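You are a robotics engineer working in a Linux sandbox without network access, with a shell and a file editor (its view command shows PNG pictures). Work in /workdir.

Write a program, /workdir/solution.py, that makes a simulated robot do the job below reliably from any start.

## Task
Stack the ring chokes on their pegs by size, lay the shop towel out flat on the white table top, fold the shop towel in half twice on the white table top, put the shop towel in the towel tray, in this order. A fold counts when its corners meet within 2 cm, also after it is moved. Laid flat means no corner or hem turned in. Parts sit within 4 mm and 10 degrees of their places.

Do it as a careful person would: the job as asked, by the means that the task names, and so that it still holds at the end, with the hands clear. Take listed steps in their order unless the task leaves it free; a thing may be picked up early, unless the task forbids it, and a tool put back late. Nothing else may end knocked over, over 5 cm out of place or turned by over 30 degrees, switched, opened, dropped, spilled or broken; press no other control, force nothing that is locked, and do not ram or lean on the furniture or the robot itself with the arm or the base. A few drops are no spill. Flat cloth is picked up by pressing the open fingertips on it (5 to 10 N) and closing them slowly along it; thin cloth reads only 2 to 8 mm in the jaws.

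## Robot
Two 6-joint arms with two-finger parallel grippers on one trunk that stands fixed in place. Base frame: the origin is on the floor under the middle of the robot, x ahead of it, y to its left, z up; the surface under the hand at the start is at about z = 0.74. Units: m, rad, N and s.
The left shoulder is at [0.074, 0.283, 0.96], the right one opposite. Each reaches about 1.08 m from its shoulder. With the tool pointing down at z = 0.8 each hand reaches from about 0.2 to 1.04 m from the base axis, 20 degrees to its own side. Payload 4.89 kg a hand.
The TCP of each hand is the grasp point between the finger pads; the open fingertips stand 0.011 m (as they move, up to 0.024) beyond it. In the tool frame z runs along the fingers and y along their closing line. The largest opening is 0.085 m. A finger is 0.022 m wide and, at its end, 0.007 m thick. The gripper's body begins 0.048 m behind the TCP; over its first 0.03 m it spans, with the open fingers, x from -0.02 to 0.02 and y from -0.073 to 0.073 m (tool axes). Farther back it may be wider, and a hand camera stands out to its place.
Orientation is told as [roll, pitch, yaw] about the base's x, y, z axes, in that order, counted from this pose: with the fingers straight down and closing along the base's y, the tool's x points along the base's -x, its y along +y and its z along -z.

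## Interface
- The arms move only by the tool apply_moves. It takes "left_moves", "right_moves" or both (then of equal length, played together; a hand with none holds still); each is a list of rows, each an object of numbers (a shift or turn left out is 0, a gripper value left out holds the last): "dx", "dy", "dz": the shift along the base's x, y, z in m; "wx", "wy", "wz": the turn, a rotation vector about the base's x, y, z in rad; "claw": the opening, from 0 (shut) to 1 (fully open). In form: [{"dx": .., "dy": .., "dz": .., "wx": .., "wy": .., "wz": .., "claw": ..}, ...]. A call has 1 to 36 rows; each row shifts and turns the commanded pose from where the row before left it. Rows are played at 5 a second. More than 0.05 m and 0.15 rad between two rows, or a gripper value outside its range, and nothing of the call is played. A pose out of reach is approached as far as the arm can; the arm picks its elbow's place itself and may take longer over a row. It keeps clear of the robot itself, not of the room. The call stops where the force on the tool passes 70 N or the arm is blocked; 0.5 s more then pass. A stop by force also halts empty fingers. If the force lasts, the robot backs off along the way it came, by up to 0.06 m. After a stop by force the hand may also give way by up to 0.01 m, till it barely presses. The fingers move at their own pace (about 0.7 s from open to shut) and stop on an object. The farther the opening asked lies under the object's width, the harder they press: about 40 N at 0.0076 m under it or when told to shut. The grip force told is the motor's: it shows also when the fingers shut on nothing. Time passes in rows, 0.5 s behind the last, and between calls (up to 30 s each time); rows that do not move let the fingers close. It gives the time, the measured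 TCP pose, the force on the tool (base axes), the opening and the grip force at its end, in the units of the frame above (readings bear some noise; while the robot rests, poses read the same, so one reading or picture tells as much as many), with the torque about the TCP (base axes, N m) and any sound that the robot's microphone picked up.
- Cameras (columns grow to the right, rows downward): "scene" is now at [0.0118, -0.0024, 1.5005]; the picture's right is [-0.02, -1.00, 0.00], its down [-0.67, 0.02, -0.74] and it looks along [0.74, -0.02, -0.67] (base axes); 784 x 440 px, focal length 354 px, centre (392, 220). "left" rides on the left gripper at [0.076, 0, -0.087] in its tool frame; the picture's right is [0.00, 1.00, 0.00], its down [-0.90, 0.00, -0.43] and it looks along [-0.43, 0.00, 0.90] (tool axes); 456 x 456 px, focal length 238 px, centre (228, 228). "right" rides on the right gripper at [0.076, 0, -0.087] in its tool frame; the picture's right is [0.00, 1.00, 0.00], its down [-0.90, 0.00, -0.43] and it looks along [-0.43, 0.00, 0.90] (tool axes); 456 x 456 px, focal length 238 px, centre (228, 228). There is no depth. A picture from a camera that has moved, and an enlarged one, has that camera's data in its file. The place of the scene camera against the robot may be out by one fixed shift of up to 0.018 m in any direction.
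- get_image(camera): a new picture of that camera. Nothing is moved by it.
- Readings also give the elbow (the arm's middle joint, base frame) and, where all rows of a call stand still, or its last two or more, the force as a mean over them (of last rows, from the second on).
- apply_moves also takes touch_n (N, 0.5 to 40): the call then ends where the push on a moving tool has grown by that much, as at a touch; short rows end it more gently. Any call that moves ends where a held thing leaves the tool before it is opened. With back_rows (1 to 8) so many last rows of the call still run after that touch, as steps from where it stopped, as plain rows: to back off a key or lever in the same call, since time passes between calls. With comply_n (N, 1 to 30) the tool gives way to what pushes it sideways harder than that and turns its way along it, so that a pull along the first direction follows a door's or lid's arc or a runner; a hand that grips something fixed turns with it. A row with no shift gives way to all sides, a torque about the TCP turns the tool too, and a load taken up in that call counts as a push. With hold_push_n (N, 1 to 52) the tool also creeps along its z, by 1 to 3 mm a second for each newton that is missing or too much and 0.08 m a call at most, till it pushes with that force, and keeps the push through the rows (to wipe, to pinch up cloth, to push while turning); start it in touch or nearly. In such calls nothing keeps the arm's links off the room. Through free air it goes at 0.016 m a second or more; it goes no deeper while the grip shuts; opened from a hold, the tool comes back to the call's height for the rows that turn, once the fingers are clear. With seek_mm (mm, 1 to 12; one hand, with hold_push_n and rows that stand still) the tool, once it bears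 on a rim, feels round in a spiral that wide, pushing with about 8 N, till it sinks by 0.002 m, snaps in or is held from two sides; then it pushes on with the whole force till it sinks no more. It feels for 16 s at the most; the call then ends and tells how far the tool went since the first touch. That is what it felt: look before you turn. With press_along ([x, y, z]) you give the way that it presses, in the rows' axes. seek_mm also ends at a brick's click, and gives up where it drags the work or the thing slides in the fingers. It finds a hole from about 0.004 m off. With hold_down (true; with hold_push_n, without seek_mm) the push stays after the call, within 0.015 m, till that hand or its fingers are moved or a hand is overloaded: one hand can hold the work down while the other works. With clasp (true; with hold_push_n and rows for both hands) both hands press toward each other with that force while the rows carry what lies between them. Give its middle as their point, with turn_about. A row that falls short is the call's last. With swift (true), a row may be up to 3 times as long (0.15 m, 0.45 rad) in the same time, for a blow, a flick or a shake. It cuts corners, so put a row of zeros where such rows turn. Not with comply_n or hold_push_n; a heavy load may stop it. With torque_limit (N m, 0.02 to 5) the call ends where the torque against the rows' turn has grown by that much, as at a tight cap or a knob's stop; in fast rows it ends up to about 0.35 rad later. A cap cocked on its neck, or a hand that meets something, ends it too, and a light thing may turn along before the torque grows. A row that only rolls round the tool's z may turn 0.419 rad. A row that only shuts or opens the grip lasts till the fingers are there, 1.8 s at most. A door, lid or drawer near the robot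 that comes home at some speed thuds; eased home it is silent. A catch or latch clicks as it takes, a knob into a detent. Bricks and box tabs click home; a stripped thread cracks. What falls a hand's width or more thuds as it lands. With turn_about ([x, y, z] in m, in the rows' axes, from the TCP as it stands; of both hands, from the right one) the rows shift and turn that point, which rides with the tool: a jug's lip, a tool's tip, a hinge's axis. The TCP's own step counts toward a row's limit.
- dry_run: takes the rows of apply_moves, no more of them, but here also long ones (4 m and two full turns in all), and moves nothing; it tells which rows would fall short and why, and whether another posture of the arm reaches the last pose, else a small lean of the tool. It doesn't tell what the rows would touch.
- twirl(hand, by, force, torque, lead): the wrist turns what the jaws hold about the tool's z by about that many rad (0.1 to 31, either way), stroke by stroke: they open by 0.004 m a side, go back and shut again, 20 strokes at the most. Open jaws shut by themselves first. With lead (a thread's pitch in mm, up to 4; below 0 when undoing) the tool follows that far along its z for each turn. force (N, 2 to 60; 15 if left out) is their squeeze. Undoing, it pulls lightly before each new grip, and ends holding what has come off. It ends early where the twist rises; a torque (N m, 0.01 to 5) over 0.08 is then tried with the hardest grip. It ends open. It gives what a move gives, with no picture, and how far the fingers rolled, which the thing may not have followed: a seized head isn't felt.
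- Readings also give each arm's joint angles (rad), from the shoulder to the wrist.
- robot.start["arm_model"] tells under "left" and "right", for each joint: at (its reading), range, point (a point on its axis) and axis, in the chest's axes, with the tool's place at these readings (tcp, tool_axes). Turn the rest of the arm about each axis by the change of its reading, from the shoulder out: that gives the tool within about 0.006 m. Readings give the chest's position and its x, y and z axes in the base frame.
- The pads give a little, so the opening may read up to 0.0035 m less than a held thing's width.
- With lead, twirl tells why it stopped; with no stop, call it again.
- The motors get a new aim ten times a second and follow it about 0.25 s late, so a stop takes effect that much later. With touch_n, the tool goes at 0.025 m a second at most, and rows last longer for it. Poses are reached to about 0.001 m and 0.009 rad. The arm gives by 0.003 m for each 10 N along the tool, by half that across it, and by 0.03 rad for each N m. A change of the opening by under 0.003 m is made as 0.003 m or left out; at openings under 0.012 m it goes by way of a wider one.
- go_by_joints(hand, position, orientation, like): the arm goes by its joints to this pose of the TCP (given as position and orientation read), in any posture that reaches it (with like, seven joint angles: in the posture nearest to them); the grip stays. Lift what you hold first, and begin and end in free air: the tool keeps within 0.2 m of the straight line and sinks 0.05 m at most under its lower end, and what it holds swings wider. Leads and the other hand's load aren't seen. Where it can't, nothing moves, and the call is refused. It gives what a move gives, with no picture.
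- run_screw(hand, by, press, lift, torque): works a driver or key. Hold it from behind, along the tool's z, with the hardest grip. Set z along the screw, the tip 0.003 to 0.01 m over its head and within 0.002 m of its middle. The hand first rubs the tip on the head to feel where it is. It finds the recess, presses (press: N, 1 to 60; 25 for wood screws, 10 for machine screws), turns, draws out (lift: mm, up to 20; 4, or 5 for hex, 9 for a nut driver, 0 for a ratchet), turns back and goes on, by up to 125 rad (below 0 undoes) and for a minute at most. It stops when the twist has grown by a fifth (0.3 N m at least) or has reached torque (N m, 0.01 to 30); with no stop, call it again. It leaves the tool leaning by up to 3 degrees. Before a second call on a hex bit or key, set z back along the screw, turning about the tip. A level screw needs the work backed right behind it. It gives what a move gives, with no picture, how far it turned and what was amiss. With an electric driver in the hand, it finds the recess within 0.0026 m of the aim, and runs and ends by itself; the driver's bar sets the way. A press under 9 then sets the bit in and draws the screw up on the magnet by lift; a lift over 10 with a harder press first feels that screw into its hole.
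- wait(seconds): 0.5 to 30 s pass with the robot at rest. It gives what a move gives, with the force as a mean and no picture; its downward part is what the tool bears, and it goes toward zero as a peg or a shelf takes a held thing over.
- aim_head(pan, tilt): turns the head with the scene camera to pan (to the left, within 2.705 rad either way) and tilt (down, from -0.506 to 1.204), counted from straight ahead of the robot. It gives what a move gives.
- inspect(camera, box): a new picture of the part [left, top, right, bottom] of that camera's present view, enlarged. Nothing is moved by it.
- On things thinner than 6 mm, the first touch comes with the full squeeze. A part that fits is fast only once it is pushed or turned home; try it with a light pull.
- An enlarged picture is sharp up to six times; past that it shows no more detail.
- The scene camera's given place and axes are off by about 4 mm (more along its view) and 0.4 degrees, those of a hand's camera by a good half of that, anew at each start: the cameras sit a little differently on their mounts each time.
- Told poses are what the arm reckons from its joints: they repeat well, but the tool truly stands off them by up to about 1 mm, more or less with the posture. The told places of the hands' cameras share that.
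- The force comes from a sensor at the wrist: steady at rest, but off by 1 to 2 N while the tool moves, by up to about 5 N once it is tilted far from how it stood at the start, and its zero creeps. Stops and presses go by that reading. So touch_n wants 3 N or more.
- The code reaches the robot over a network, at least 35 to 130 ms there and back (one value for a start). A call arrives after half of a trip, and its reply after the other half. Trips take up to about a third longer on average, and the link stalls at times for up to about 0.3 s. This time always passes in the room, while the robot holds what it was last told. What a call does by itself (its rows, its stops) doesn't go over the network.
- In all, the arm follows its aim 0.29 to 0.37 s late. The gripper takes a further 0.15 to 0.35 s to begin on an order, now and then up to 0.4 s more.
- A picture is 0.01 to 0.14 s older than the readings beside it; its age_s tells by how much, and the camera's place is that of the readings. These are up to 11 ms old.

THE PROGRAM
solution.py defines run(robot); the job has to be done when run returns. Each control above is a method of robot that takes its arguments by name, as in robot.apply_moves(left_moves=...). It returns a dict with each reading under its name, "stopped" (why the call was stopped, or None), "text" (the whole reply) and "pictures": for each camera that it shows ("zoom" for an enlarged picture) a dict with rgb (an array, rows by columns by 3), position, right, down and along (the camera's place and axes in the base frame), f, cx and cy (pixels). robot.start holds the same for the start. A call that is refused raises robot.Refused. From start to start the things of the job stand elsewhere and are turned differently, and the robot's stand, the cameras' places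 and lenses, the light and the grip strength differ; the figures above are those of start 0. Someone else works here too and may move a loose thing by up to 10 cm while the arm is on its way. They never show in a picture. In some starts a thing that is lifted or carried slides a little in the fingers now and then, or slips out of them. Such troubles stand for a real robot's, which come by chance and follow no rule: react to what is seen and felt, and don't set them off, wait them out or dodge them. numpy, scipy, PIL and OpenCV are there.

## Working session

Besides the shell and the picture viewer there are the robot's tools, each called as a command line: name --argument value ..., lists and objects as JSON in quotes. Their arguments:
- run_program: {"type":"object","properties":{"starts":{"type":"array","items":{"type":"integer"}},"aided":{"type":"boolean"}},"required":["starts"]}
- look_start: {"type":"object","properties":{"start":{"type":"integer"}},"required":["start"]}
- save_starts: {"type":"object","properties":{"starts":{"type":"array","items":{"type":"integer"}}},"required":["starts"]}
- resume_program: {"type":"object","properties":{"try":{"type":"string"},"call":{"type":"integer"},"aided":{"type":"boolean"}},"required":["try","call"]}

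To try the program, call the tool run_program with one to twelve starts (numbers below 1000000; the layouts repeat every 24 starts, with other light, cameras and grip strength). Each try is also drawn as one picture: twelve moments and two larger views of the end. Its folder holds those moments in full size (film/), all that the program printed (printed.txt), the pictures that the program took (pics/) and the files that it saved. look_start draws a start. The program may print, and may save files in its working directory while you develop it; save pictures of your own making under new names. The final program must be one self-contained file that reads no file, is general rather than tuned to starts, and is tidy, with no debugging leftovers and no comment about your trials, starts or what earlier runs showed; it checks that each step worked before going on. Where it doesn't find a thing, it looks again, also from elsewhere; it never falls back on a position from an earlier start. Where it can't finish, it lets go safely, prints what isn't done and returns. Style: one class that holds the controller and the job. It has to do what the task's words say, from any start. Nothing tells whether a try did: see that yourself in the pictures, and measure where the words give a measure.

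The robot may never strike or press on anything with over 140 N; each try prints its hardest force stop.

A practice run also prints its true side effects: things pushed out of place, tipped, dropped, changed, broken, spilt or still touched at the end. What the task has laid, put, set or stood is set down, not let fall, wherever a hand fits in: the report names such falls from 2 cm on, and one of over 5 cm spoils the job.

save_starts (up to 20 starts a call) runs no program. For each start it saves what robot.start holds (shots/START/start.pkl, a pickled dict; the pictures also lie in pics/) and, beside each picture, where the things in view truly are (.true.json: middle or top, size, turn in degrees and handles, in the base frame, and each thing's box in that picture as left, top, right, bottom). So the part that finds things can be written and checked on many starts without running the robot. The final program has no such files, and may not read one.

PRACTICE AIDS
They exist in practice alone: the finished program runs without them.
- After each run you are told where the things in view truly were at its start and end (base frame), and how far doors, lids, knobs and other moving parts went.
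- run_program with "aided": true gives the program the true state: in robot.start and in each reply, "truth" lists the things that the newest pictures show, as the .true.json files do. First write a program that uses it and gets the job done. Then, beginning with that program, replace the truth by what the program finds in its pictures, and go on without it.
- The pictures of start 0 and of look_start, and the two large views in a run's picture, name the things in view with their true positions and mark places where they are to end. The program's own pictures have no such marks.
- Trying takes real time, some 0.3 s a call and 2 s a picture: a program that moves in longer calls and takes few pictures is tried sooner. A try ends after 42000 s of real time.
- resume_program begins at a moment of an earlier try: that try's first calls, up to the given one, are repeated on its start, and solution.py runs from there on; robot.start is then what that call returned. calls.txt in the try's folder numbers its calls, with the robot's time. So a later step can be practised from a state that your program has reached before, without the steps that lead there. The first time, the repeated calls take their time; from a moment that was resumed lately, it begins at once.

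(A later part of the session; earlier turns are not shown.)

```bash
cd /workdir && for n in 0 1 9 17 34 36 37 46; do echo "== $n"; grep -E "shape|folded|draw back|lay back|LOST|blocked|seek|free|!" runs/027_start$n/log.txt | cut -c1-150; done
```

```text
== 0
  seek t: 187.8 stopped in row 2 (left hand): it sank and bears again, or is held from two sides; the commanded pose is now the measured one -0.000200
  seek t: 234.3 None -0.002198744257962848
  seek t: 321.3 None -0.001100500514863878
  shape [ -96. -121. -115. -125.] 0.472 [8. 4. 0. 1.] 33 open 0.46 true-seen [[-2,-27,0],[1,-2,0],[-16,8,0],[-9,-9,0]]
  shape [  54. -109.   70. -105.] 0.932 [5. 3. 3. 9.] 18 open 0.93 true-seen [[6,-34,2],[0,-1,0],[0,-1,0],[3,-28,3]]
  shape [ -5. -33.   3. -41.] 0.94 [ 1.  0.  6. 10.] 16 open 0.93 true-seen [[0,1,0],[0,-1,0],[-28,-3,3],[-48,-9,2]]
  shape [-0.  5.  1. -1.] 1.021 [1. 4. 3. 3.] 14 open 1.0 true-seen [[-3,1,4],[-1,-1,0],[-5,1,4],[-1,1,0]]
  folded [ 12. -16.   7.  -2.] 1.023 [8. 4. 8. 2.] 11 t547 n270  open 0.52 maxgap 361 [[1038,-253,742],[1034,-247,741],[1030,108,741],[1022,101,743]]
  folded [-2. 23. -3.  9.] 1.039 [3. 4. 1. 5.] 16 t570 n280  open 0.53 maxgap 362 [[967,88,742],[960,83,741],[605,81,741],[613,74,743]]
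  folded [  -1. -150.   -1. -174.] 0.529 [3. 8. 0. 3.] 22 t610 n301  open 0.27 maxgap 13 [[926,103,742],[919,99,741],[932,100,745],[930,94,744]]
  folded [-1. 24. -3.  2.] 1.047 [2. 6. 0. 4.] 22 t610 n302  open 0.27 maxgap 13 [[926,103,742],[919,99,741],[932,100,745],[930,94,744]]
  folded [-0. 24. -3.  1.] 1.044 [3. 9. 0. 3.] 22 t610 n304  open 0.27 maxgap 13 [[926,103,742],[919,99,741],[932,100,745],[930,94,744]]
  folded [-12.  11. -11.  15.] 1.079 [ 8.  5.  2. 12.] 14 t712 n345  open 0.26 maxgap 14 [[712,-319,746],[720,-317,745],[707,-311,749],[711,-306,748]]
== 1
  seek t: 106.5 stopped in row 2 (left hand): it sank and bears again, or is held from two sides; the commanded pose is now the measured one -0.000301
  seek t: 132.2 stopped in row 2 (left hand): it sank and bears again, or is held from two sides; the commanded pose is now the measured one 0.0058004
  seek t: 150.5 None 0.004400417162426451
  seek t: 184.3 stopped in row 2 (left hand): it sank and bears again, or is held from two sides; the commanded pose is now the measured one -8.534509
  seek t: 213.6 stopped in row 2 (left hand): it sank and bears again, or is held from two sides; the commanded pose is now the measured one -0.000800
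  seek t: 255.2 None -0.0025997160128108376
free [0.7096 0.0348]
  shape [-163. -120. -121. -109.] 0.414 [9. 0. 0. 0.] 30 open 0.41 true-seen [[-12,-25,0],[-5,-3,0],[-17,-5,1],[-18,-32,0]]
  shape [  51. -108.   73. -104.] 0.93 [ 5.  2.  3. 11.] 19 open 0.92 true-seen [[7,-33,2],[-2,-1,0],[0,-2,0],[3,-28,5]]
  shape [ -6. -36.   3. -41.] 0.932 [ 0.  0.  6. 10.] 15 open 0.93 true-seen [[0,1,0],[-2,0,1],[-30,-5,4],[-49,-10,2]]
  shape [-1.  2.  1. -0.] 1.015 [2. 5. 1. 2.] 14 open 1.0 true-seen [[-3,1,3],[-3,-1,0],[-3,-2,3],[-1,1,0]]
  folded [ 10. -13.   9.  -4.] 1.006 [7. 5. 5. 2.] 12 t582 n297  open 0.52 maxgap 364 [[1041,-252,742],[1033,-243,741],[1030,112,741],[1031,103,743]]
  folded [-4. 29. -5.  8.] 1.03 [1. 4. 2. 4.] 20 t604 n307  open 0.52 maxgap 360 [[968,95,742],[961,86,741],[608,84,741],[615,84,743]]
  folded [  -2. -142.   -1. -177.] 0.539 [3. 5. 0. 3.] 18 t643 n328  open 0.27 maxgap 12 [[927,112,742],[920,103,741],[925,114,746],[924,113,745]]
  folded [-2. 32. -1. -3.] 1.069 [3. 5. 0. 3.] 18 t643 n329  open 0.27 maxgap 12 [[927,112,742],[920,103,741],[925,114,746],[924,113,745]]
  folded [-3. 33. -2. -2.] 1.069 [3. 5. 0. 3.] 18 t643 n331  open 0.27 maxgap 12 [[927,112,742],[920,103,741],[925,114,746],[924,113,745]]
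  draw back 0.051
  folded [-15.  13.   1. -15.] 1.033 [13.  6.  0.  8.] 17 t790 n395  open 0.25 maxgap 11 [[704,-317,746],[713,-310,745],[710,-318,750],[707,-317,749]]
== 9
   ! 92 stopped in row 6 (left hand): the held thing left the tool; the commanded pose is now the measured one
  LOST
  shape [ -96. -121. -117. -123.] 0.466 [9. 1. 1. 1.] 33 open 0.46 true-seen [[-8,-25,0],[2,-3,0],[-12,7,0],[-11,-9,0]]
  shape [  53. -110.   72. -105.] 0.933 [ 5.  2.  5. 12.] 20 open 0.92 true-seen [[8,-34,2],[0,-1,0],[2,-1,0],[7,-28,4]]
  shape [ -7. -35.   5. -42.] 0.936 [1. 1. 6. 7.] 17 open 0.93 true-seen [[2,0,0],[0,0,0],[-26,-4,4],[-48,-10,2]]
  shape [-0.  3.  1. -5.] 1.015 [3. 4. 2. 3.] 14 open 1.0 true-seen [[-2,0,6],[0,-1,0],[-1,0,2],[1,1,0]]
  folded [  8. -15.   9.  -6.] 1.008 [7. 5. 6. 3.] 12 t508 n273  open 0.51 maxgap 364 [[1036,-253,742],[1033,-243,741],[1029,111,741],[1026,101,743]]
  folded [-3. 24. -5.  9.] 1.033 [3. 4. 1. 5.] 18 t531 n283  open 0.51 maxgap 363 [[968,92,742],[959,89,741],[605,84,741],[614,80,743]]
  folded [  -1. -157.   -2. -180.] 0.521 [2. 9. 0. 3.] 19 t571 n304  open 0.27 maxgap 11 [[928,101,742],[918,97,741],[926,100,746],[924,95,745]]
  folded [ 1. 18. -2. -5.] 1.031 [1. 9. 2. 3.] 19 t571 n305  open 0.27 maxgap 11 [[928,101,742],[918,97,741],[926,100,746],[924,95,745]]
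  folded [-0. 17. -2. -4.] 1.033 [1. 9. 1. 2.] 19 t571 n307  open 0.27 maxgap 11 [[928,101,742],[918,97,741],[926,100,746],[924,95,745]]
  folded [-13.  14.  -0.  18.] 1.127 [15.  5.  2.  4.] 5 t672 n348  open 0.27 maxgap 10 [[707,-323,746],[717,-321,745],[709,-322,750],[713,-318,749]]
== 17
  shape [ -96. -119. -116. -119.] 0.464 [8. 0. 1. 0.] 32 open 0.46 true-seen [[-9,-24,0],[2,-3,0],[-12,4,0],[-16,-12,0]]
  shape [  39. -109.   71.  -99.] 0.922 [ 6.  2.  6. 11.] 22 open 0.92 true-seen [[18,-49,5],[3,-1,0],[3,0,0],[4,-26,6]]
  shape [ -7. -33.   9. -57.] 0.938 [2. 1. 5. 7.] 17 open 0.92 true-seen [[2,0,0],[2,-2,0],[-28,-4,5],[-60,-24,8]]
  shape [ 0.  6.  1. -0.] 1.021 [0. 4. 3. 3.] 15 open 1.0 true-seen [[-1,-1,4],[3,-2,0],[-2,0,3],[0,2,0]]
  draw back 0.016
  shape [ 1.  4. -3. -0.] 1.018 [1. 3. 3. 2.] 15 open 1.0 true-seen [[-1,0,4],[1,-1,0],[-2,1,3],[0,1,0]]
  folded [11. -9. 10. -5.] 1.009 [5. 3. 6. 4.] 12 t487 n262  open 0.51 maxgap 363 [[1043,-198,742],[1033,-188,741],[1028,165,741],[1033,156,742]]
  folded [-5. 28. -5. 12.] 1.033 [2. 6. 1. 4.] 20 t509 n272  open 0.51 maxgap 363 [[966,106,742],[956,96,741],[603,92,741],[611,95,742]]
  folded [  -3. -139.   -0. -178.] 0.541 [3. 6. 0. 1.] 17 t550 n293  open 0.27 maxgap 15 [[929,121,742],[919,110,741],[928,121,745],[925,124,744]]
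  folded [-3. 36.  0. -4.] 1.071 [3. 7. 0. 1.] 17 t550 n294  open 0.27 maxgap 15 [[929,121,742],[919,110,741],[928,121,745],[925,124,744]]
  folded [-3. 37. -0. -4.] 1.072 [2. 5. 0. 1.] 18 t550 n296  open 0.27 maxgap 15 [[929,121,742],[919,110,741],[928,121,745],[925,124,744]]
  draw back 0.054
  folded [-10.  12. -10.  -4.] 1.044 [7. 2. 1. 5.] 18 t700 n360  open 0.24 maxgap 14 [[681,-316,746],[693,-309,745],[686,-319,750],[684,-318,748]]
== 34
  seek t: 150.0 stopped in row 2 (left hand): it sank and bears again, or is held from two sides; the commanded pose is now the measured one 6.3429000
  seek t: 253.6 None -0.0009985246178773055
  shape [-106. -120. -117. -120.] 0.459 [8. 1. 1. 2.] 32 open 0.45 true-seen [[-12,-24,0],[-6,-3,0],[-11,7,0],[-16,-11,0]]
  shape [  50. -105.   72. -103.] 0.931 [ 5.  3.  3. 10.] 18 open 0.93 true-seen [[8,-33,2],[1,-1,0],[1,-1,2],[3,-28,3]]
  shape [ -5. -34.   2. -41.] 0.933 [2. 0. 6. 7.] 15 open 0.93 true-seen [[0,1,0],[0,-1,1],[-28,-5,4],[-49,-9,2]]
  shape [-2.  8.  3. -0.] 1.018 [0. 1. 0. 2.] 15 open 1.0 true-seen [[-2,1,3],[4,-2,0],[-2,0,4],[1,1,0]]
  draw back 0.016
  shape [ 0.  4. -1. -0.] 1.014 [0. 2. 0. 2.] 14 open 1.0 true-seen [[-1,0,3],[-1,-1,0],[-3,-1,4],[0,1,0]]
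  folded [10. -8.  7. -4.] 1.005 [5. 4. 5. 3.] 8 t507 n272  open 0.52 maxgap 362 [[1042,-252,742],[1032,-245,741],[1027,110,741],[1032,101,742]]
  folded [-4. 25. -4. 10.] 1.03 [2. 6. 0. 4.] 19 t529 n282  open 0.52 maxgap 363 [[967,96,742],[959,85,741],[604,81,741],[613,85,742]]
  folded [  -3. -141.   -1. -179.] 0.535 [2. 6. 0. 1.] 19 t567 n303  open 0.27 maxgap 14 [[928,111,742],[920,100,741],[924,111,746],[923,114,745]]
  folded [-3. 34. -1. -8.] 1.058 [1. 6. 0. 1.] 19 t567 n304  open 0.27 maxgap 14 [[928,111,742],[920,100,741],[924,111,746],[923,114,745]]
  folded [-3. 34. -1. -5.] 1.061 [1. 5. 0. 2.] 18 t567 n306  open 0.27 maxgap 14 [[928,111,742],[920,100,741],[924,111,746],[923,114,745]]
  draw back 0.054
  folded [-9. 10. -6. -8.] 1.026 [10.  9.  0.  5.] 14 t714 n370  open 0.25 maxgap 13 [[675,-319,747],[685,-311,745],[683,-316,750],[680,-317,749]]
== 36
  shape [ -97. -121. -114. -128.] 0.469 [9. 4. 1. 3.] 33 open 0.46 true-seen [[-3,-26,0],[2,-4,0],[-13,6,0],[-5,-10,0]]
  shape [  53. -108.   71. -106.] 0.931 [ 5.  2.  2. 10.] 18 open 0.93 true-seen [[6,-35,2],[0,0,0],[0,0,3],[5,-28,3]]
  shape [ -5. -37.   3. -42.] 0.934 [3. 1. 7. 6.] 16 open 0.93 true-seen [[0,0,0],[-1,0,2],[-27,-5,3],[-49,-10,2]]
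  shape [-1.  2.  1. -4.] 1.014 [3. 3. 2. 3.] 15 open 1.0 true-seen [[-3,1,5],[0,-1,0],[1,-1,2],[1,2,0]]
  folded [ 12. -17.   9.  -9.] 0.999 [4. 5. 6. 4.] 12 t486 n268  open 0.51 maxgap 364 [[1041,-253,742],[1034,-244,741],[1028,111,741],[1032,100,742]]
  folded [-4. 24. -5. 11.] 1.03 [3. 7. 1. 5.] 20 t508 n278  open 0.52 maxgap 364 [[969,94,742],[960,86,741],[605,80,741],[615,83,742]]
  folded [  -1. -146.   -2. -177.] 0.536 [2. 4. 0. 1.] 19 t547 n299  open 0.27 maxgap 13 [[930,102,742],[920,95,741],[929,103,747],[927,106,746]]
  folded [-0. 27. -2. -2.] 1.065 [3. 5. 0. 2.] 19 t547 n300  open 0.27 maxgap 13 [[930,102,742],[920,95,741],[929,103,747],[927,106,746]]
  folded [-1. 28. -3. -1.] 1.064 [3. 6. 0. 1.] 18 t547 n302  open 0.27 maxgap 13 [[930,102,742],[920,95,741],[929,103,747],[927,106,746]]
  draw back 0.052
  draw back 0.055
  folded [-19.  18.  -3.  -8.] 1.039 [12.  5.  1.  8.] 16 t744 n389  open 0.25 maxgap 14 [[702,-315,746],[715,-310,745],[710,-317,751],[706,-316,750]]
== 37
  seek t: 141.3 None 0.004299948647363494
  seek t: 155.4 stopped in row 2 (left hand): it sank and bears again, or is held from two sides; the commanded pose is now the measured one 0.0036999
  seek t: 203.7 None -0.0017001255471010834
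  seek t: 242.3 stopped in row 2 (left hand): it sank and bears again, or is held from two sides; the commanded pose is now the measured one -0.001798
   ! 141 stopped in row 6 (left hand): the held thing left the tool; the commanded pose is now the measured one
  LOST
   ! 152 stopped in row 5 (left hand): the held thing left the tool; the commanded pose is now the measured one
  LOST
  seek t: 348.6 stopped in row 2 (left hand): it sank and bears again, or is held from two sides; the commanded pose is now the measured one -0.000800
  seek t: 456.8 None 0.0008991135114653215
  shape [ -97. -121. -115. -124.] 0.465 [8. 3. 1. 2.] 32 open 0.46 true-seen [[-7,-26,0],[-2,-4,0],[-14,6,0],[-11,-12,0]]
  draw back 0.053
  shape [  56. -108.   72. -103.] 0.938 [4. 3. 2. 9.] 20 open 0.93 true-seen [[5,-35,2],[-1,0,0],[0,-1,0],[2,-28,4]]
  shape [ -5. -34.   4. -41.] 0.943 [ 3.  3.  5. 12.] 16 open 0.94 true-seen [[0,1,0],[-2,0,0],[-29,-4,5],[-45,-10,2]]
  shape [ 1.  4.  2. -5.] 1.02 [3. 8. 2. 3.] 15 open 1.0 true-seen [[-4,-1,5],[-2,-1,0],[-3,0,2],[0,1,0]]
  draw back 0.015
  shape [ 1.  4. -3. -3.] 1.017 [2. 5. 2. 3.] 14 open 1.0 true-seen [[-4,0,5],[-2,-1,0],[-5,0,3],[0,2,0]]
  folded [ 12. -17.   7.  -3.] 1.019 [7. 6. 5. 2.] 12 t701 n340  open 0.51 maxgap 361 [[1038,-248,742],[1034,-241,741],[1030,113,741],[1019,107,743]]
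  folded [-0. 19. -3.  8.] 1.039 [3. 4. 1. 4.] 15 t723 n350  open 0.53 maxgap 361 [[968,88,743],[961,83,741],[607,81,741],[613,70,743]]
  folded [   2. -163.   -3. -179.] 0.521 [4. 3. 0. 4.] 18 t762 n371  open 0.27 maxgap 11 [[923,100,742],[916,95,741],[926,99,745],[924,92,744]]
  folded [-0. 13. -3. -3.] 1.034 [3. 3. 1. 3.] 18 t762 n372  open 0.27 maxgap 11 [[923,100,742],[916,95,741],[926,99,745],[924,92,744]]
  folded [ 1. 11. -2. -3.] 1.034 [1. 3. 1. 4.] 18 t762 n374  open 0.27 maxgap 11 [[923,100,742],[916,95,741],[926,99,745],[924,92,744]]
  folded [-7. 10. -4. 22.] 1.127 [11.  5.  1.  8.] 5 t863 n415  open 0.27 maxgap 10 [[680,-320,746],[686,-317,745],[676,-319,749],[680,-312,749]]
== 46
  seek t: 130.8 stopped in row 2 (left hand): it sank and bears again, or is held from two sides; the commanded pose is now the measured one -0.000200
  seek t: 276.8 stopped in row 2 (left hand): it sank and bears again, or is held from two sides; the commanded pose is now the measured one -0.001099
  shape [ -98. -123. -114. -126.] 0.469 [8. 3. 1. 1.] 32 open 0.46 true-seen [[2,-27,0],[1,-6,0],[-12,4,0],[-3,-13,0]]
  shape [  54. -110.   72. -105.] 0.932 [ 5.  3.  2. 10.] 18 open 0.92 true-seen [[9,-36,2],[2,-2,0],[3,-3,0],[7,-30,3]]
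  shape [ -5. -34.   3. -41.] 0.938 [2. 1. 7. 4.] 16 open 0.94 true-seen [[2,-2,0],[1,-2,0],[-26,-7,3],[-49,-11,2]]
  shape [ 0.  6.  2. -3.] 1.017 [1. 4. 2. 2.] 15 open 1.0 true-seen [[0,-2,5],[4,-3,0],[0,-2,3],[2,-1,0]]
  draw back 0.016
  shape [ 1.  3. -2. -3.] 1.013 [1. 3. 2. 1.] 14 open 1.0 true-seen [[-2,-1,5],[1,-2,0],[0,-2,3],[1,0,0]]
  folded [ 11. -15.   8.  -3.] 1.017 [6. 8. 5. 2.] 11 t508 n272  open 0.52 maxgap 363 [[1033,-249,742],[1034,-240,742],[1030,114,741],[1018,105,743]]
  folded [-1. 11. -6. 10.] 1.037 [2. 4. 0. 3.] 12 t530 n282  open 0.53 maxgap 363 [[970,93,742],[961,94,742],[607,93,741],[615,80,743]]
  folded [   2. -163.   -2. -180.] 0.521 [ 3. 11.  2.  3.] 13 t569 n303  open 0.27 maxgap 10 [[927,103,741],[918,105,741],[925,104,745],[921,95,744]]
  folded [ 2. 11. -3. -6.] 1.033 [ 2. 11.  2.  4.] 13 t569 n304  open 0.27 maxgap 10 [[927,103,741],[918,105,741],[925,104,745],[921,95,744]]
  folded [ 1. 12. -3. -5.] 1.033 [ 3. 11.  1.  4.] 13 t569 n306  open 0.27 maxgap 10 [[927,103,741],[918,105,741],[925,104,745],[921,95,744]]
  folded [-6. 13.  2.  8.] 1.102 [9. 5. 2. 7.] 5 t667 n347  open 0.27 maxgap 11 [[705,-317,745],[714,-320,745],[706,-315,749],[712,-309,748]]
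```

```bash
cd /workdir && for n in 0 1 9 17 34 36 37 46; do echo "== $n"; sed -n '/^FOLDED/,$p' runs/027_start$n/log.txt | grep -E "ends|take|draw" | cut -c1-230; done; cat dev/takes.py | head -40
```

```text
== 0
  ends [625. 172. 616. -11.] open 0.27 maxgap 13 [[618,-36,742],[625,-33,741],[612,-30,745],[616,-25,744]]
  ends [563. 171. 561. -12.] open 0.27 maxgap 15 [[569,-37,735],[576,-33,735],[561,-31,738],[566,-26,736]]
  take t687 n329 l:w2.9 [588,172,747] lean0.95 r:w4.5 [587,-12,749] lean0.96 open 0.26 maxgap 14 [[568,-35,761],[576,-32,755],[562,-29,769],[567,-24,764]]
== 1
  ends [625. 171. 614.  -9.] open 0.27 maxgap 11 [[611,-29,742],[620,-22,741],[613,-30,746],[614,-31,745]]
  ends [565. 171. 565. -11.] open 0.27 maxgap 13 [[566,-29,735],[574,-21,736],[566,-31,742],[568,-31,741]]
  take t716 n356 l:w2.7 [589,171,748] lean0.95 r:w4.4 [588,-12,749] lean0.96 open 0.27 maxgap 12 [[566,-27,763],[574,-18,756],[566,-27,765],[568,-28,763]]
  draw back 0.051
  ends [613. 179. 609.  -7.] open 0.27 maxgap 13 [[608,-28,742],[617,-19,741],[611,-29,746],[611,-29,744]]
  ends [564. 176. 566.  -8.] open 0.28 maxgap 12 [[567,-27,736],[575,-18,737],[568,-28,744],[569,-28,742]]
  take t765 n379 l:w2.7 [589,175,748] lean0.96 r:w4.8 [587,-8,749] lean0.96 open 0.27 maxgap 12 [[566,-24,762],[574,-16,755],[567,-25,764],[568,-26,761]]
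== 9
  ends [625. 167. 612. -13.] open 0.26 maxgap 11 [[612,-34,742],[623,-32,741],[613,-33,746],[618,-28,745]]
  ends [562. 169. 561. -12.] open 0.26 maxgap 10 [[567,-33,734],[576,-31,737],[566,-32,743],[570,-27,742]]
  take t645 n332 l:w4.1 [587,169,747] lean0.95 r:w4.9 [588,-12,749] lean0.96 open 0.26 maxgap 10 [[567,-31,762],[576,-28,755],[566,-29,765],[570,-24,761]]
== 17
  ends [617. 174. 605. -12.] open 0.27 maxgap 15 [[606,-33,742],[618,-24,741],[606,-32,745],[609,-36,744]]
  ends [556. 173. 558. -13.] open 0.27 maxgap 15 [[565,-33,734],[576,-23,735],[564,-32,740],[567,-35,740]]
  take t623 n321 l:w2.8 [588,173,748] lean0.95 r:w4.5 [589,-13,748] lean0.96 open 0.27 maxgap 14 [[565,-28,764],[575,-20,756],[564,-28,767],[566,-31,764]]
  draw back 0.054
  ends [608. 180. 604.  -8.] open 0.28 maxgap 14 [[606,-27,742],[617,-19,741],[610,-30,746],[608,-30,745]]
  ends [562. 178. 559.  -6.] open 0.28 maxgap 15 [[566,-27,735],[577,-19,737],[568,-30,743],[567,-30,740]]
  take t674 n344 l:w2.8 [588,178,748] lean0.96 r:w4.8 [588,-5,749] lean0.96 open 0.27 maxgap 14 [[566,-24,764],[577,-17,755],[568,-27,765],[567,-27,764]]
== 34
  ends [618. 169. 606. -12.] open 0.27 maxgap 13 [[606,-32,742],[616,-24,741],[609,-33,746],[610,-36,745]]
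  ends [560. 173. 560. -13.] open 0.27 maxgap 13 [[565,-32,736],[574,-22,737],[567,-32,743],[568,-34,743]]
  take t639 n331 l:w2.8 [589,172,750] lean0.96 r:w4.0 [588,-13,749] lean0.95 open 0.26 maxgap 14 [[565,-28,765],[575,-19,757],[567,-28,766],[568,-31,763]]
  draw back 0.054
  ends [609. 173. 609. -10.] open 0.27 maxgap 13 [[610,-30,742],[620,-21,741],[614,-31,746],[615,-33,745]]
  ends [561. 172. 561.  -7.] open 0.27 maxgap 14 [[565,-30,735],[575,-20,737],[567,-31,744],[568,-32,742]]
  take t688 n354 l:w2.8 [589,172,748] lean0.96 r:w4.0 [587,-7,750] lean0.96 open 0.26 maxgap 14 [[565,-26,765],[575,-17,757],[568,-27,765],[568,-29,764]]
== 36
  ends [618. 166. 613. -17.] open 0.27 maxgap 12 [[613,-36,742],[623,-30,741],[613,-36,747],[615,-39,746]]
  ends [560. 167. 561. -17.] open 0.27 maxgap 13 [[566,-35,734],[576,-28,736],[565,-35,742],[567,-38,741]]
  take t619 n327 l:w2.3 [588,167,747] lean0.95 r:w4.0 [588,-18,748] lean0.96 open 0.26 maxgap 13 [[566,-33,764],[576,-28,756],[565,-33,767],[567,-37,764]]
  draw back 0.052
  ends [612. 173. 605. -10.] open 0.27 maxgap 13 [[604,-30,742],[616,-25,741],[610,-34,748],[607,-34,746]]
  ends [561. 172. 560. -10.] open 0.28 maxgap 13 [[565,-30,734],[576,-24,736],[568,-33,744],[566,-33,741]]
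  take t669 n350 l:w2.3 [588,172,747] lean0.95 r:w4.3 [589,-10,748] lean0.96 open 0.27 maxgap 13 [[565,-27,765],[576,-22,757],[569,-30,766],[567,-31,765]]
  draw back 0.055
  ends [616. 176. 610.  -9.] open 0.28 maxgap 13 [[610,-28,742],[622,-23,741],[616,-31,748],[612,-31,746]]
  ends [562. 173. 563. -10.] open 0.27 maxgap 13 [[566,-28,737],[578,-23,739],[572,-32,746],[568,-31,744]]
  take t719 n373 l:w2.9 [589,173,747] lean0.96 r:w4.3 [588,-9,748] lean0.96 open 0.27 maxgap 12 [[566,-25,764],[577,-20,755],[571,-28,763],[568,-28,764]]
== 37
  ends [625. 164. 625. -16.] open 0.26 maxgap 11 [[625,-37,742],[632,-34,741],[621,-35,745],[625,-29,744]]
  ends [561. 162. 561. -16.] open 0.26 maxgap 11 [[568,-37,735],[574,-33,736],[563,-35,739],[567,-29,739]]
  take t836 n399 l:w4.4 [588,162,747] lean0.96 r:w4.4 [589,-16,748] lean0.96 open 0.26 maxgap 10 [[568,-36,761],[575,-32,755],[565,-33,766],[568,-28,762]]
== 46
  ends [616. 172. 609. -10.] open 0.27 maxgap 10 [[612,-33,741],[620,-35,741],[612,-33,745],[618,-25,744]]
  ends [569. 178. 561.  -3.] open 0.27 maxgap 12 [[567,-29,736],[575,-32,736],[566,-29,743],[571,-21,743]]
  take t641 n331 l:w4.3 [589,178,747] lean0.95 r:w4.3 [589,-2,749] lean0.96 open 0.26 maxgap 11 [[568,-28,762],[575,-30,754],[568,-27,765],[572,-19,760]]
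import sys,re,glob,numpy as np
np.set_printoptions(linewidth=200)
for f in sorted(glob.glob(f'runs/{sys.argv[1]}_start*/log.txt')):
    L=open(f).read().split('\n'); last=None; stage='pre'; out=[]
    for l in L:
        if l.startswith('FLAT'): stage='f1'
        if l.startswith('FOLDED'): stage='tr'
        if l.startswith('  over') and stage=='f1': stage='f2'
        if l.startswith('  felt'): felt,edge=[float(v)*1000 for v in l.split()[1:3]]
        if l.startswith('  ends'): last=l
        if l.startswith('  take') and stage in sys.argv[2].split(','):
            e=[float(v) for v in re.search(r'\[(.*?)\]',last).group(1).split()]; C0=np.array(eval(last.split()[-1])); C1=np.array(eval(l.split()[-1]))
            tips=[np.array(eval(t)) for t in re.findall(r'w[\d.]+ (\[.*?\])',l)]; w=re.findall(r'w([\d.]+)',l); s=f[-10:-8]+' '+stage
            for k,t in enumerate(tips):
                idx=[i for i in range(4) if np.linalg.norm(C1[i,:2]-t[:2])<45]
                s+=f' | {"LR"[k]} seen{edge-e[2*k]:3.0f} w{w[k]}'
                for i in idx: s+=f' c{i}: over{590-C0[i,0]:3d} z{C0[i,2]-741:3d} -> bite{(t[0]-C1[i,0])*.81+(C1[i,2]-t[2])*.58:3.0f} n{(C1[i,0]-t[0])*.58+(C1[i,2]-t[2])*.81:3.0f} m{abs(C1[i,1]-t[1]):3d};'
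            print(s)
```

```bash
cd /workdir && cat dev/ov.py dev/crop.py | head -60; cat dev/lp.py | head -30; python3 dev/lp.py 027_start17 300 | head -80
```

```text
# ov.py out run starts which(-3 fold1,-2 fold2,-1 tray) hand(0/1): hand view at 'over' and the scene after
import sys,glob,json,cv2,numpy as np,subprocess
specs=[]; S=[]; w=int(sys.argv[4]); h=int(sys.argv[5])
for s in sys.argv[3].split(','):
    r=f'{sys.argv[2]}_start{s}'; F=sorted(glob.glob(f'runs/{r}/pics/*zoom.json'),key=lambda f:int(f.split('/')[-1].split('_')[0]))
    J=[json.load(open(f)) for f in F]; K=[int(f.split('/')[-1].split('_')[0]) for f in F]
    I=[i for i in range(len(F)-2) if J[i]['position'][2]<1.4 and J[i+1]['position'][2]<1.4 and K[i+1]==K[i]+1 and J[i+2]['position'][2]>1.4 and K[i+2]==K[i]+2]; i=I[w]
    j=J[i+h]; p=np.array(j['position'])+.135*(np.array(j['along'])+np.array(j['down'])*(228-j['cy'])/j['f']+np.array(j['right'])*(228-j['cx'])/j['f'])
    specs+=[f'{r}:{K[i+h]}:{p[0]},{p[1]},{p[2]}:0.075']; S+=[f'{r}:{K[i+3]}:{(.92,.84,.8)[w]},{(-.08,-.03,-.22)[w]},0.745:0.2']
subprocess.run(['python3','dev/crop.py',sys.argv[1],'340',str(len(S))]+specs+S)
# crop.py out H ncols spec... ; spec = rundir:picnumber:x,y,z:half  -> crop round a world point
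import sys,cv2,json,numpy as np
out,H,n=sys.argv[1],int(sys.argv[2]),int(sys.argv[3]); T=[]
for sp in sys.argv[4:]:
    r,k,p,h=sp.split(':'); f=f'runs/{r}/pics/{int(k):03d}_zoom'; J=json.load(open(f+'.json')); im=cv2.imread(f+'.png')
    P=np.array([float(v) for v in p.split(',')])-J['position']; l=np.array([P@J['right'],P@J['down'],P@J['along']])
    c=np.array([J['cx'],J['cy']])+J['f']*l[:2]/l[2]; s=float(h)*J['f']/l[2]
    M=np.array([[H/2/s,0,H/2-c[0]*H/2/s],[0,H/2/s,H/2-c[1]*H/2/s]]); g=200/np.percentile(im,90)
    im=np.clip(cv2.warpAffine(im,M,(H,H),flags=cv2.INTER_CUBIC)*g,0,255).astype(np.uint8); cv2.putText(im,r[-2:]+':'+k,(4,16),0,.5,(255,0,0),1); T.append(im)
while len(T)%n: T.append(np.zeros_like(T[0]))
cv2.imwrite(out,np.vstack([np.hstack(T[i:i+n]) for i in range(0,len(T),n)]))
import sys,glob,json
for f in sorted(glob.glob(f'runs/{sys.argv[1]}/pics/*zoom.json'),key=lambda f:int(f.split('/')[-1].split('_')[0])):
    J=json.load(open(f)); k=int(f.split('/')[-1].split('_')[0])
    if k>=int(sys.argv[2]): print(k,'S' if J['position'][2]>1.4 else 'H',round(J['f']),end=' | ')
print()
303 S 1072 | 304 S 1219 | 312 S 1226 | 313 S 516 | 314 S 1057 | 315 S 1040 | 323 S 1040 | 328 S 1188 | 330 H 300 | 331 H 296 | 332 S 1188 | 336 S 992 | 337 S 1147 | 338 S 578 | 339 S 1140 | 348 S 578 | 353 S 578 | 354 S 1147 | 361 S 929 | 367 S 1188 | 371 S 861 | 378 S 855 | 386 S 926 | 391 S 1188 | 395 S 1188 | 398 H 375 | 399 H 372 | 400 S 1188 | 404 S 861 | 405 S 516 | 406 S 1048 | 407 S 578 | 408 S 1043 | 409 S 578 | 413 S 578 | 414 S 1287 | 
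```

```bash
cd /workdir && python3 dev/crop.py dev/v.png 400 3 027_start17:303:0.79,0.0,0.745:0.22 027_start17:304:0.79,0.0,0.745:0.22 027_start17:336:0.84,0.0,0.745:0.17 027_start17:337:0.84,0.0,0.745:0.17 027_start17:348:0.7,0.07,0.745:0.17 027_start17:414:0.79,-0.49,0.745:0.19
```

```text
(no output)
```

View /workdir/dev/v.png

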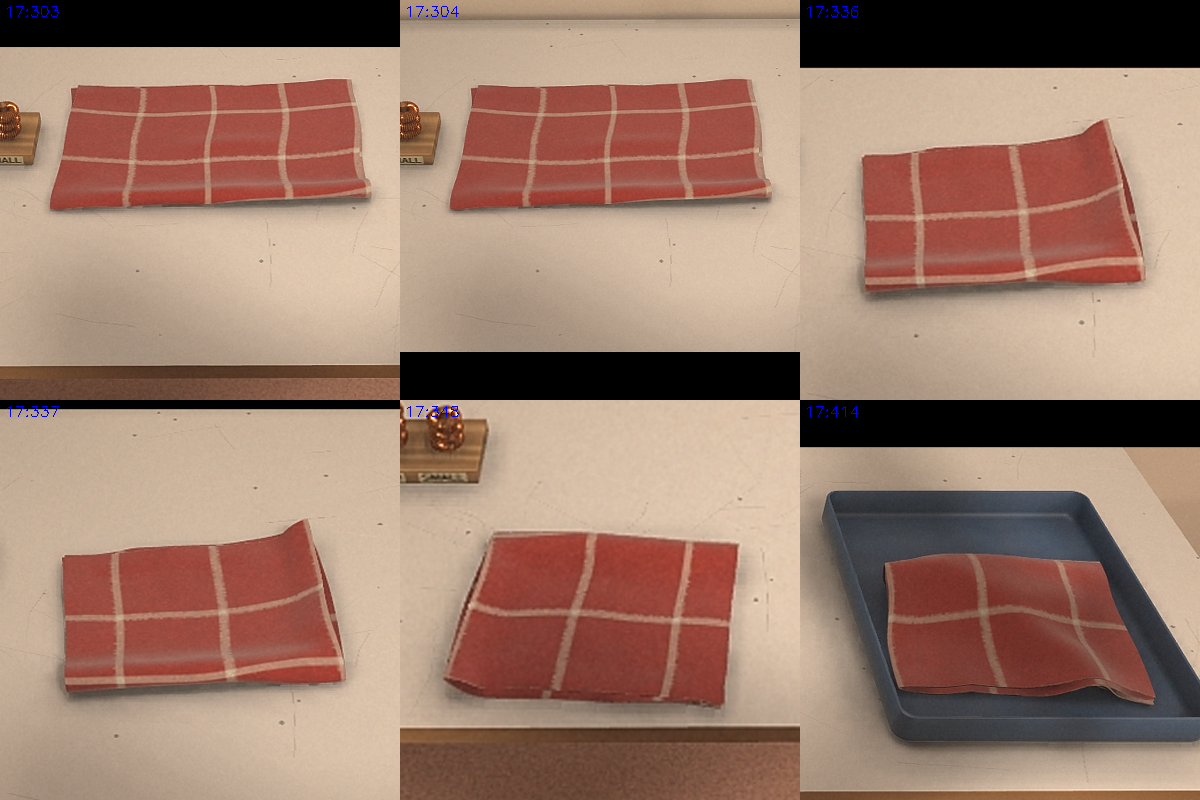

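```bash
cd /workdir && S=""; for n in 0 1 9 17 34 36 37 46; do k=$(ls runs/027_start$n/pics/*zoom.png | sed 's/.*\///;s/_.*//' | sort -n | tail -1); y=-0.535; [ $n = 17 ] && y=-0.49; S="$S 027_start$n:$((10#$k)):0.79,$y,0.745:0.19"; done; python3 dev/crop.py dev/v.png 380 4 $S
```

```text
(no output)
```

View /workdir/dev/v.png

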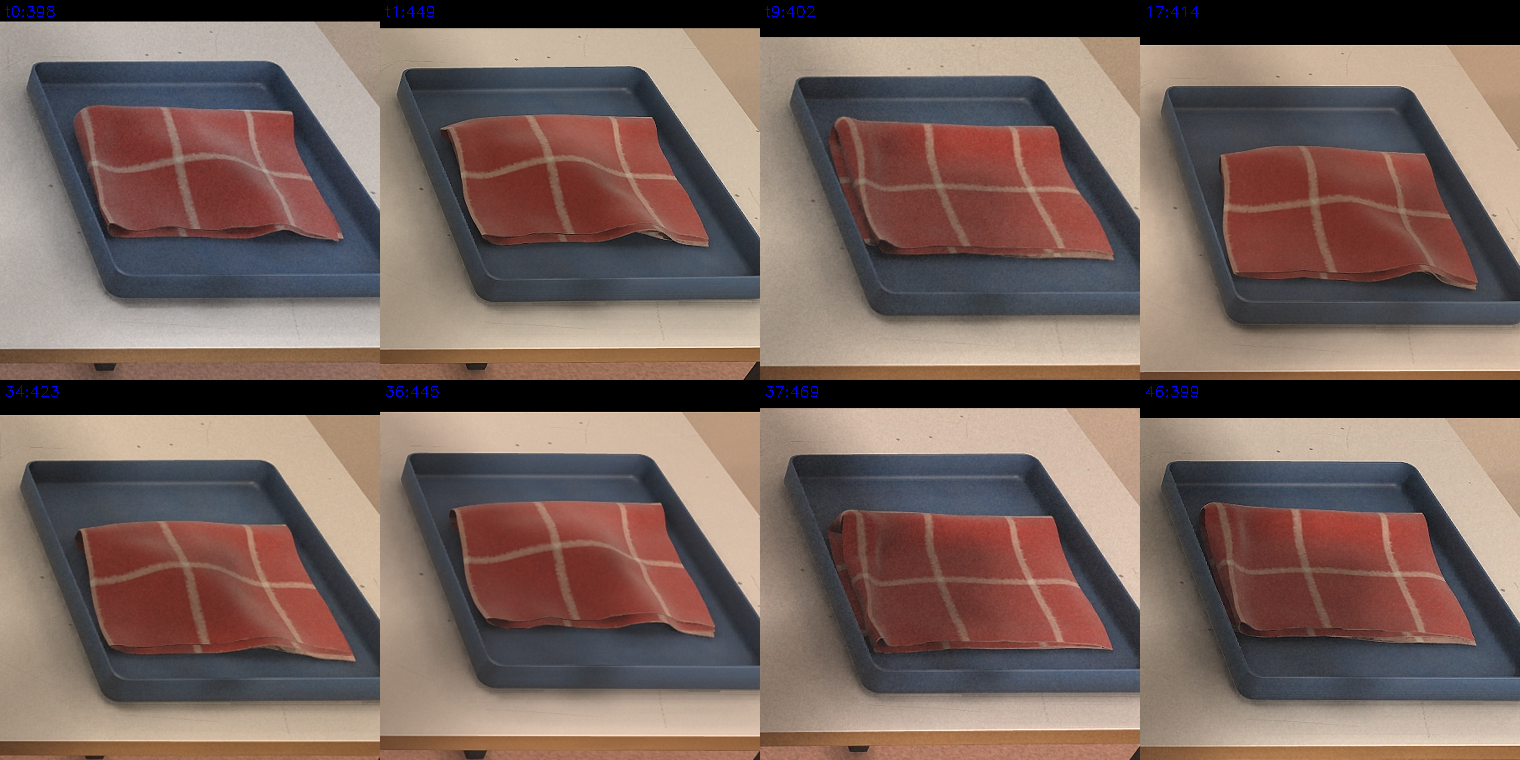

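```bash
cd /workdir && python3 dev/ov.py dev/v.png 027 17,36,9,37 -1 0 && python3 dev/ov.py dev/v2.png 027 17,36,9,37 -2 1
```

```text
(no output)
```

View /workdir/dev/v.png

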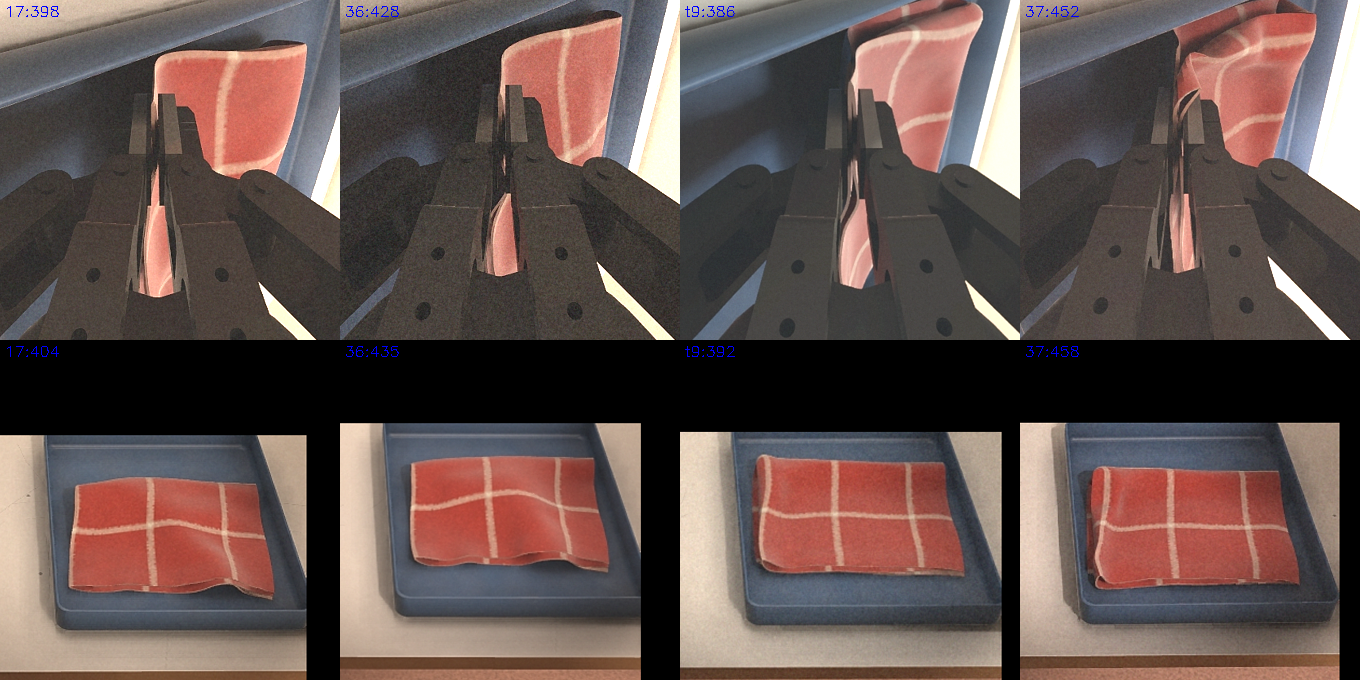

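View /workdir/dev/v2.png

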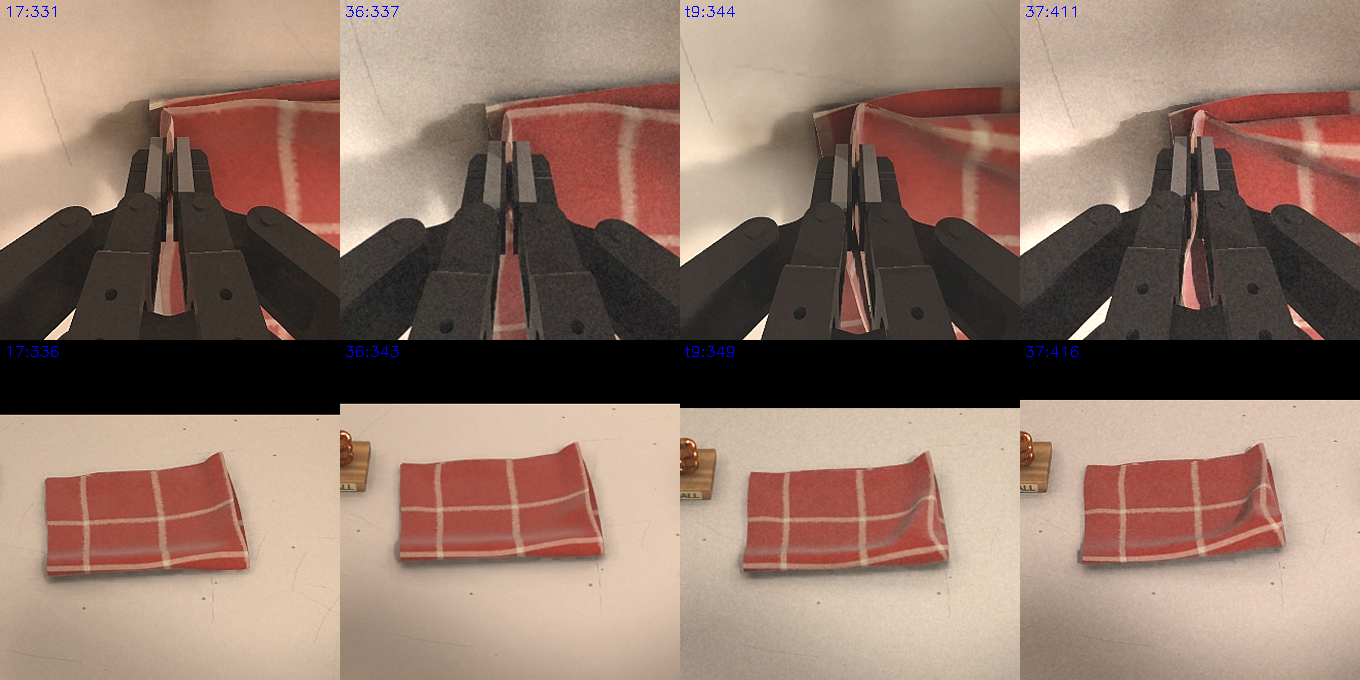

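```bash
cd /workdir && python3 dev/lp.py 027_start36 335; python3 dev/lp.py 027_start9 345;  python3 dev/crop.py dev/v.png 380 4 027_start17:339:0.92,-0.1,0.745:0.06 027_start17:354:0.62,0.17,0.745:0.06 027_start17:361:0.58,0.17,0.745:0.06 027_start17:367:0.58,0.17,0.745:0.06   027_start17:371:0.58,0.17,0.745:0.06 027_start17:378:0.62,0.17,0.745:0.06 027_start17:386:0.58,0.17,0.745:0.06 027_start17:391:0.58,0.17,0.745:0.06
```

```text
336 H 297 | 337 H 299 | 338 S 1201 | 343 S 1006 | 344 S 1156 | 345 S 578 | 346 S 1145 | 355 S 578 | 359 S 578 | 360 S 1145 | 368 S 950 | 373 S 1201 | 377 S 877 | 385 S 868 | 392 S 937 | 398 S 1201 | 402 S 877 | 409 S 871 | 417 S 944 | 422 S 1201 | 426 S 1201 | 428 H 385 | 429 H 386 | 430 S 1201 | 435 S 877 | 436 S 515 | 437 S 1094 | 438 S 578 | 439 S 1085 | 440 S 578 | 444 S 578 | 445 S 1288 | 
345 S 1179 | 349 S 984 | 350 S 1136 | 351 S 574 | 352 S 1126 | 361 S 574 | 365 S 574 | 366 S 1126 | 374 S 934 | 379 S 1179 | 383 S 1179 | 386 H 388 | 387 H 386 | 388 S 1179 | 392 S 858 | 393 S 510 | 394 S 1084 | 395 S 574 | 396 S 1073 | 397 S 574 | 401 S 574 | 402 S 1268 | 
```

View /workdir/dev/v.png

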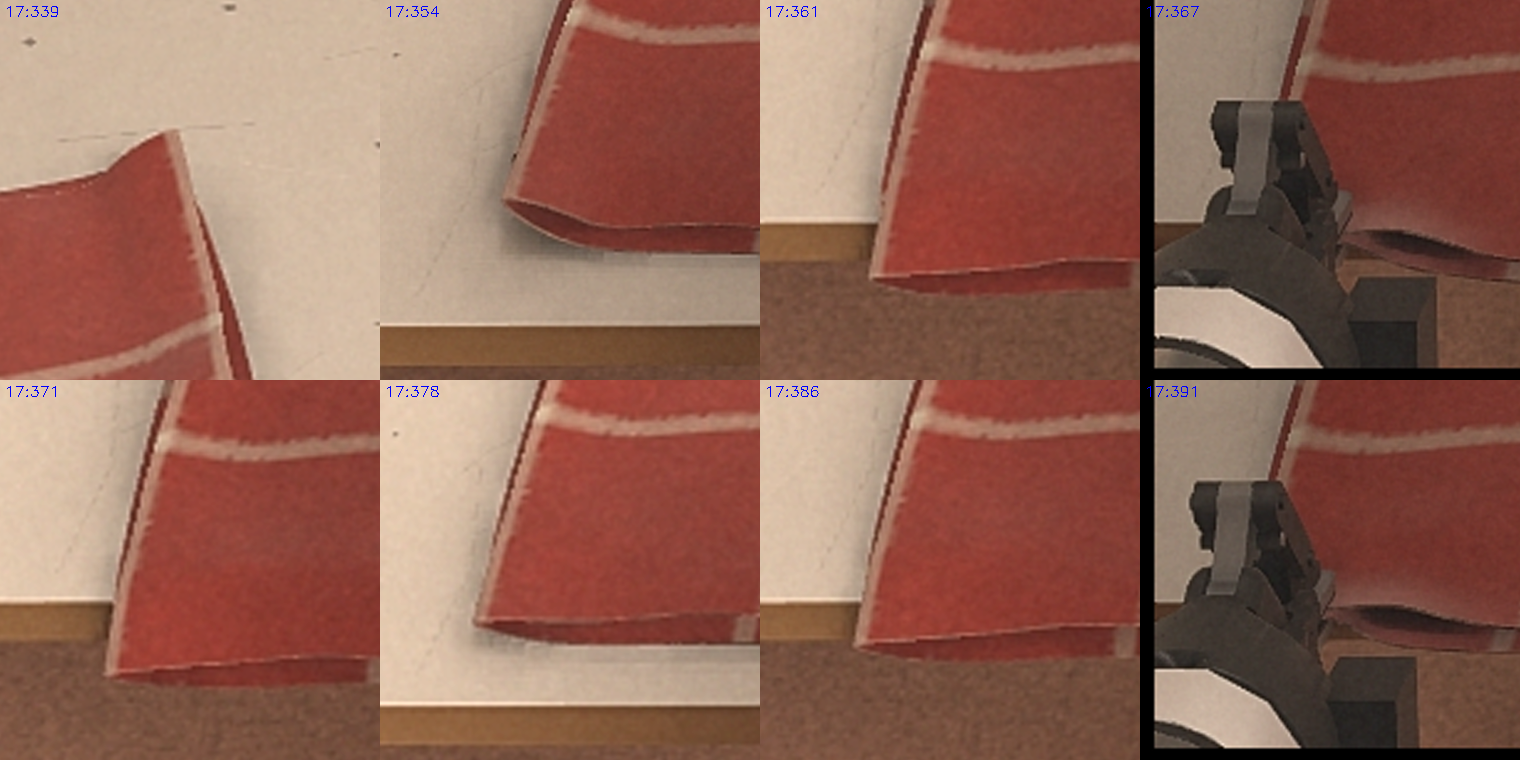

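```bash
cd /workdir && cat > dev/top.py <<'EOF'
# top.py out scale ncols spec... ; spec = rundir:pic:x,y,z:halfx,halfy -> metric top view with 2 cm grid ticks
import sys,cv2,json,numpy as np
out,sc,n=sys.argv[1],float(sys.argv[2]),int(sys.argv[3]); T=[]
for sp in sys.argv[4:]:
    r,k,p,h=sp.split(':'); f=f'runs/{r}/pics/{int(k):03d}_zoom'; J=json.load(open(f+'.json')); im=cv2.imread(f+'.png')
    p=np.array([float(v) for v in p.split(',')]); hx,hy=[float(v) for v in h.split(',')]
    xs=p[0]+hx-np.arange(int(2*hx*1000*sc))/1000/sc; ys=p[1]+hy-np.arange(int(2*hy*1000*sc))/1000/sc
    P=np.stack(np.broadcast_arrays(xs[:,None],ys[None],p[2]),-1)-J['position']; l=P@np.array([J['right'],J['down'],J['along']]).T
    c=(np.array([J['cx'],J['cy']])+J['f']*l[...,:2]/l[...,2:]-.5).astype(np.float32)
    o=np.clip(cv2.remap(im,c,None,cv2.INTER_CUBIC)*(200/np.percentile(im,90)),0,255).astype(np.uint8)
    for x in np.arange(.4,1.3,.02):
        for y in np.arange(-.8,.6,.02):
            u,v=int((p[1]+hy-y)*1000*sc),int((p[0]+hx-x)*1000*sc); big=abs(x*10-round(x*10))<.01 and abs(y*10-round(y*10))<.01
            cv2.circle(o,(u,v),2 if big else 0,(255,0,0),-1)
    cv2.putText(o,r[-2:]+':'+k,(4,16),0,.5,(255,0,0),1); T.append(o)
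H=max(t.shape[0] for t in T); W=max(t.shape[1] for t in T); T=[np.pad(t,((0,H-t.shape[0]),(0,W-t.shape[1]),(0,0))) for t in T]
while len(T)%n: T.append(np.zeros_like(T[0]))
cv2.imwrite(out,np.vstack([np.hstack(T[i:i+n]) for i in range(0,len(T),n)]))
EOF
python3 dev/lp.py 027_start17 255; python3 dev/lp.py 027_start9 275
```

```text
259 S 1188 | 268 S 1188 | 272 S 1039 | 280 S 1102 | 281 S 1121 | 282 S 1121 | 289 S 1121 | 295 S 1188 | 297 H 319 | 298 H 320 | 299 S 1188 | 303 S 1072 | 304 S 1219 | 312 S 1226 | 313 S 516 | 314 S 1057 | 315 S 1040 | 323 S 1040 | 328 S 1188 | 330 H 300 | 331 H 296 | 332 S 1188 | 336 S 992 | 337 S 1147 | 338 S 578 | 339 S 1140 | 348 S 578 | 353 S 578 | 354 S 1147 | 361 S 929 | 367 S 1188 | 371 S 861 | 378 S 855 | 386 S 926 | 391 S 1188 | 395 S 1188 | 398 H 375 | 399 H 372 | 400 S 1188 | 404 S 861 | 405 S 516 | 406 S 1048 | 407 S 578 | 408 S 1043 | 409 S 578 | 413 S 578 | 414 S 1287 | 
279 S 1179 | 288 S 1179 | 292 S 1037 | 293 S 1095 | 294 S 1095 | 302 S 1095 | 307 S 1179 | 310 H 330 | 311 H 314 | 312 S 1179 | 316 S 1062 | 317 S 1204 | 325 S 1204 | 326 S 510 | 327 S 1047 | 328 S 1037 | 335 S 1037 | 341 S 1179 | 343 H 300 | 344 H 298 | 345 S 1179 | 349 S 984 | 350 S 1136 | 351 S 574 | 352 S 1126 | 361 S 574 | 365 S 574 | 366 S 1126 | 374 S 934 | 379 S 1179 | 383 S 1179 | 386 H 388 | 387 H 386 | 388 S 1179 | 392 S 858 | 393 S 510 | 394 S 1084 | 395 S 574 | 396 S 1073 | 397 S 574 | 401 S 574 | 402 S 1268 | 
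```

```bash
cd /workdir && python3 dev/top.py dev/v.png 1.0 4 027_start17:281:0.83,-0.02,0.742:0.26,0.2 027_start17:304:0.83,-0.02,0.743:0.26,0.2 027_start17:315:0.80,-0.0,0.743:0.26,0.2 027_start17:337:0.83,-0.0,0.746:0.26,0.2 027_start9:293:0.83,-0.07,0.742:0.26,0.2 027_start9:317:0.83,-0.07,0.743:0.26,0.2 027_start9:328:0.80,-0.02,0.743:0.26,0.2 027_start9:350:0.83,-0.02,0.746:0.26,0.2
```

```text
(no output)
```

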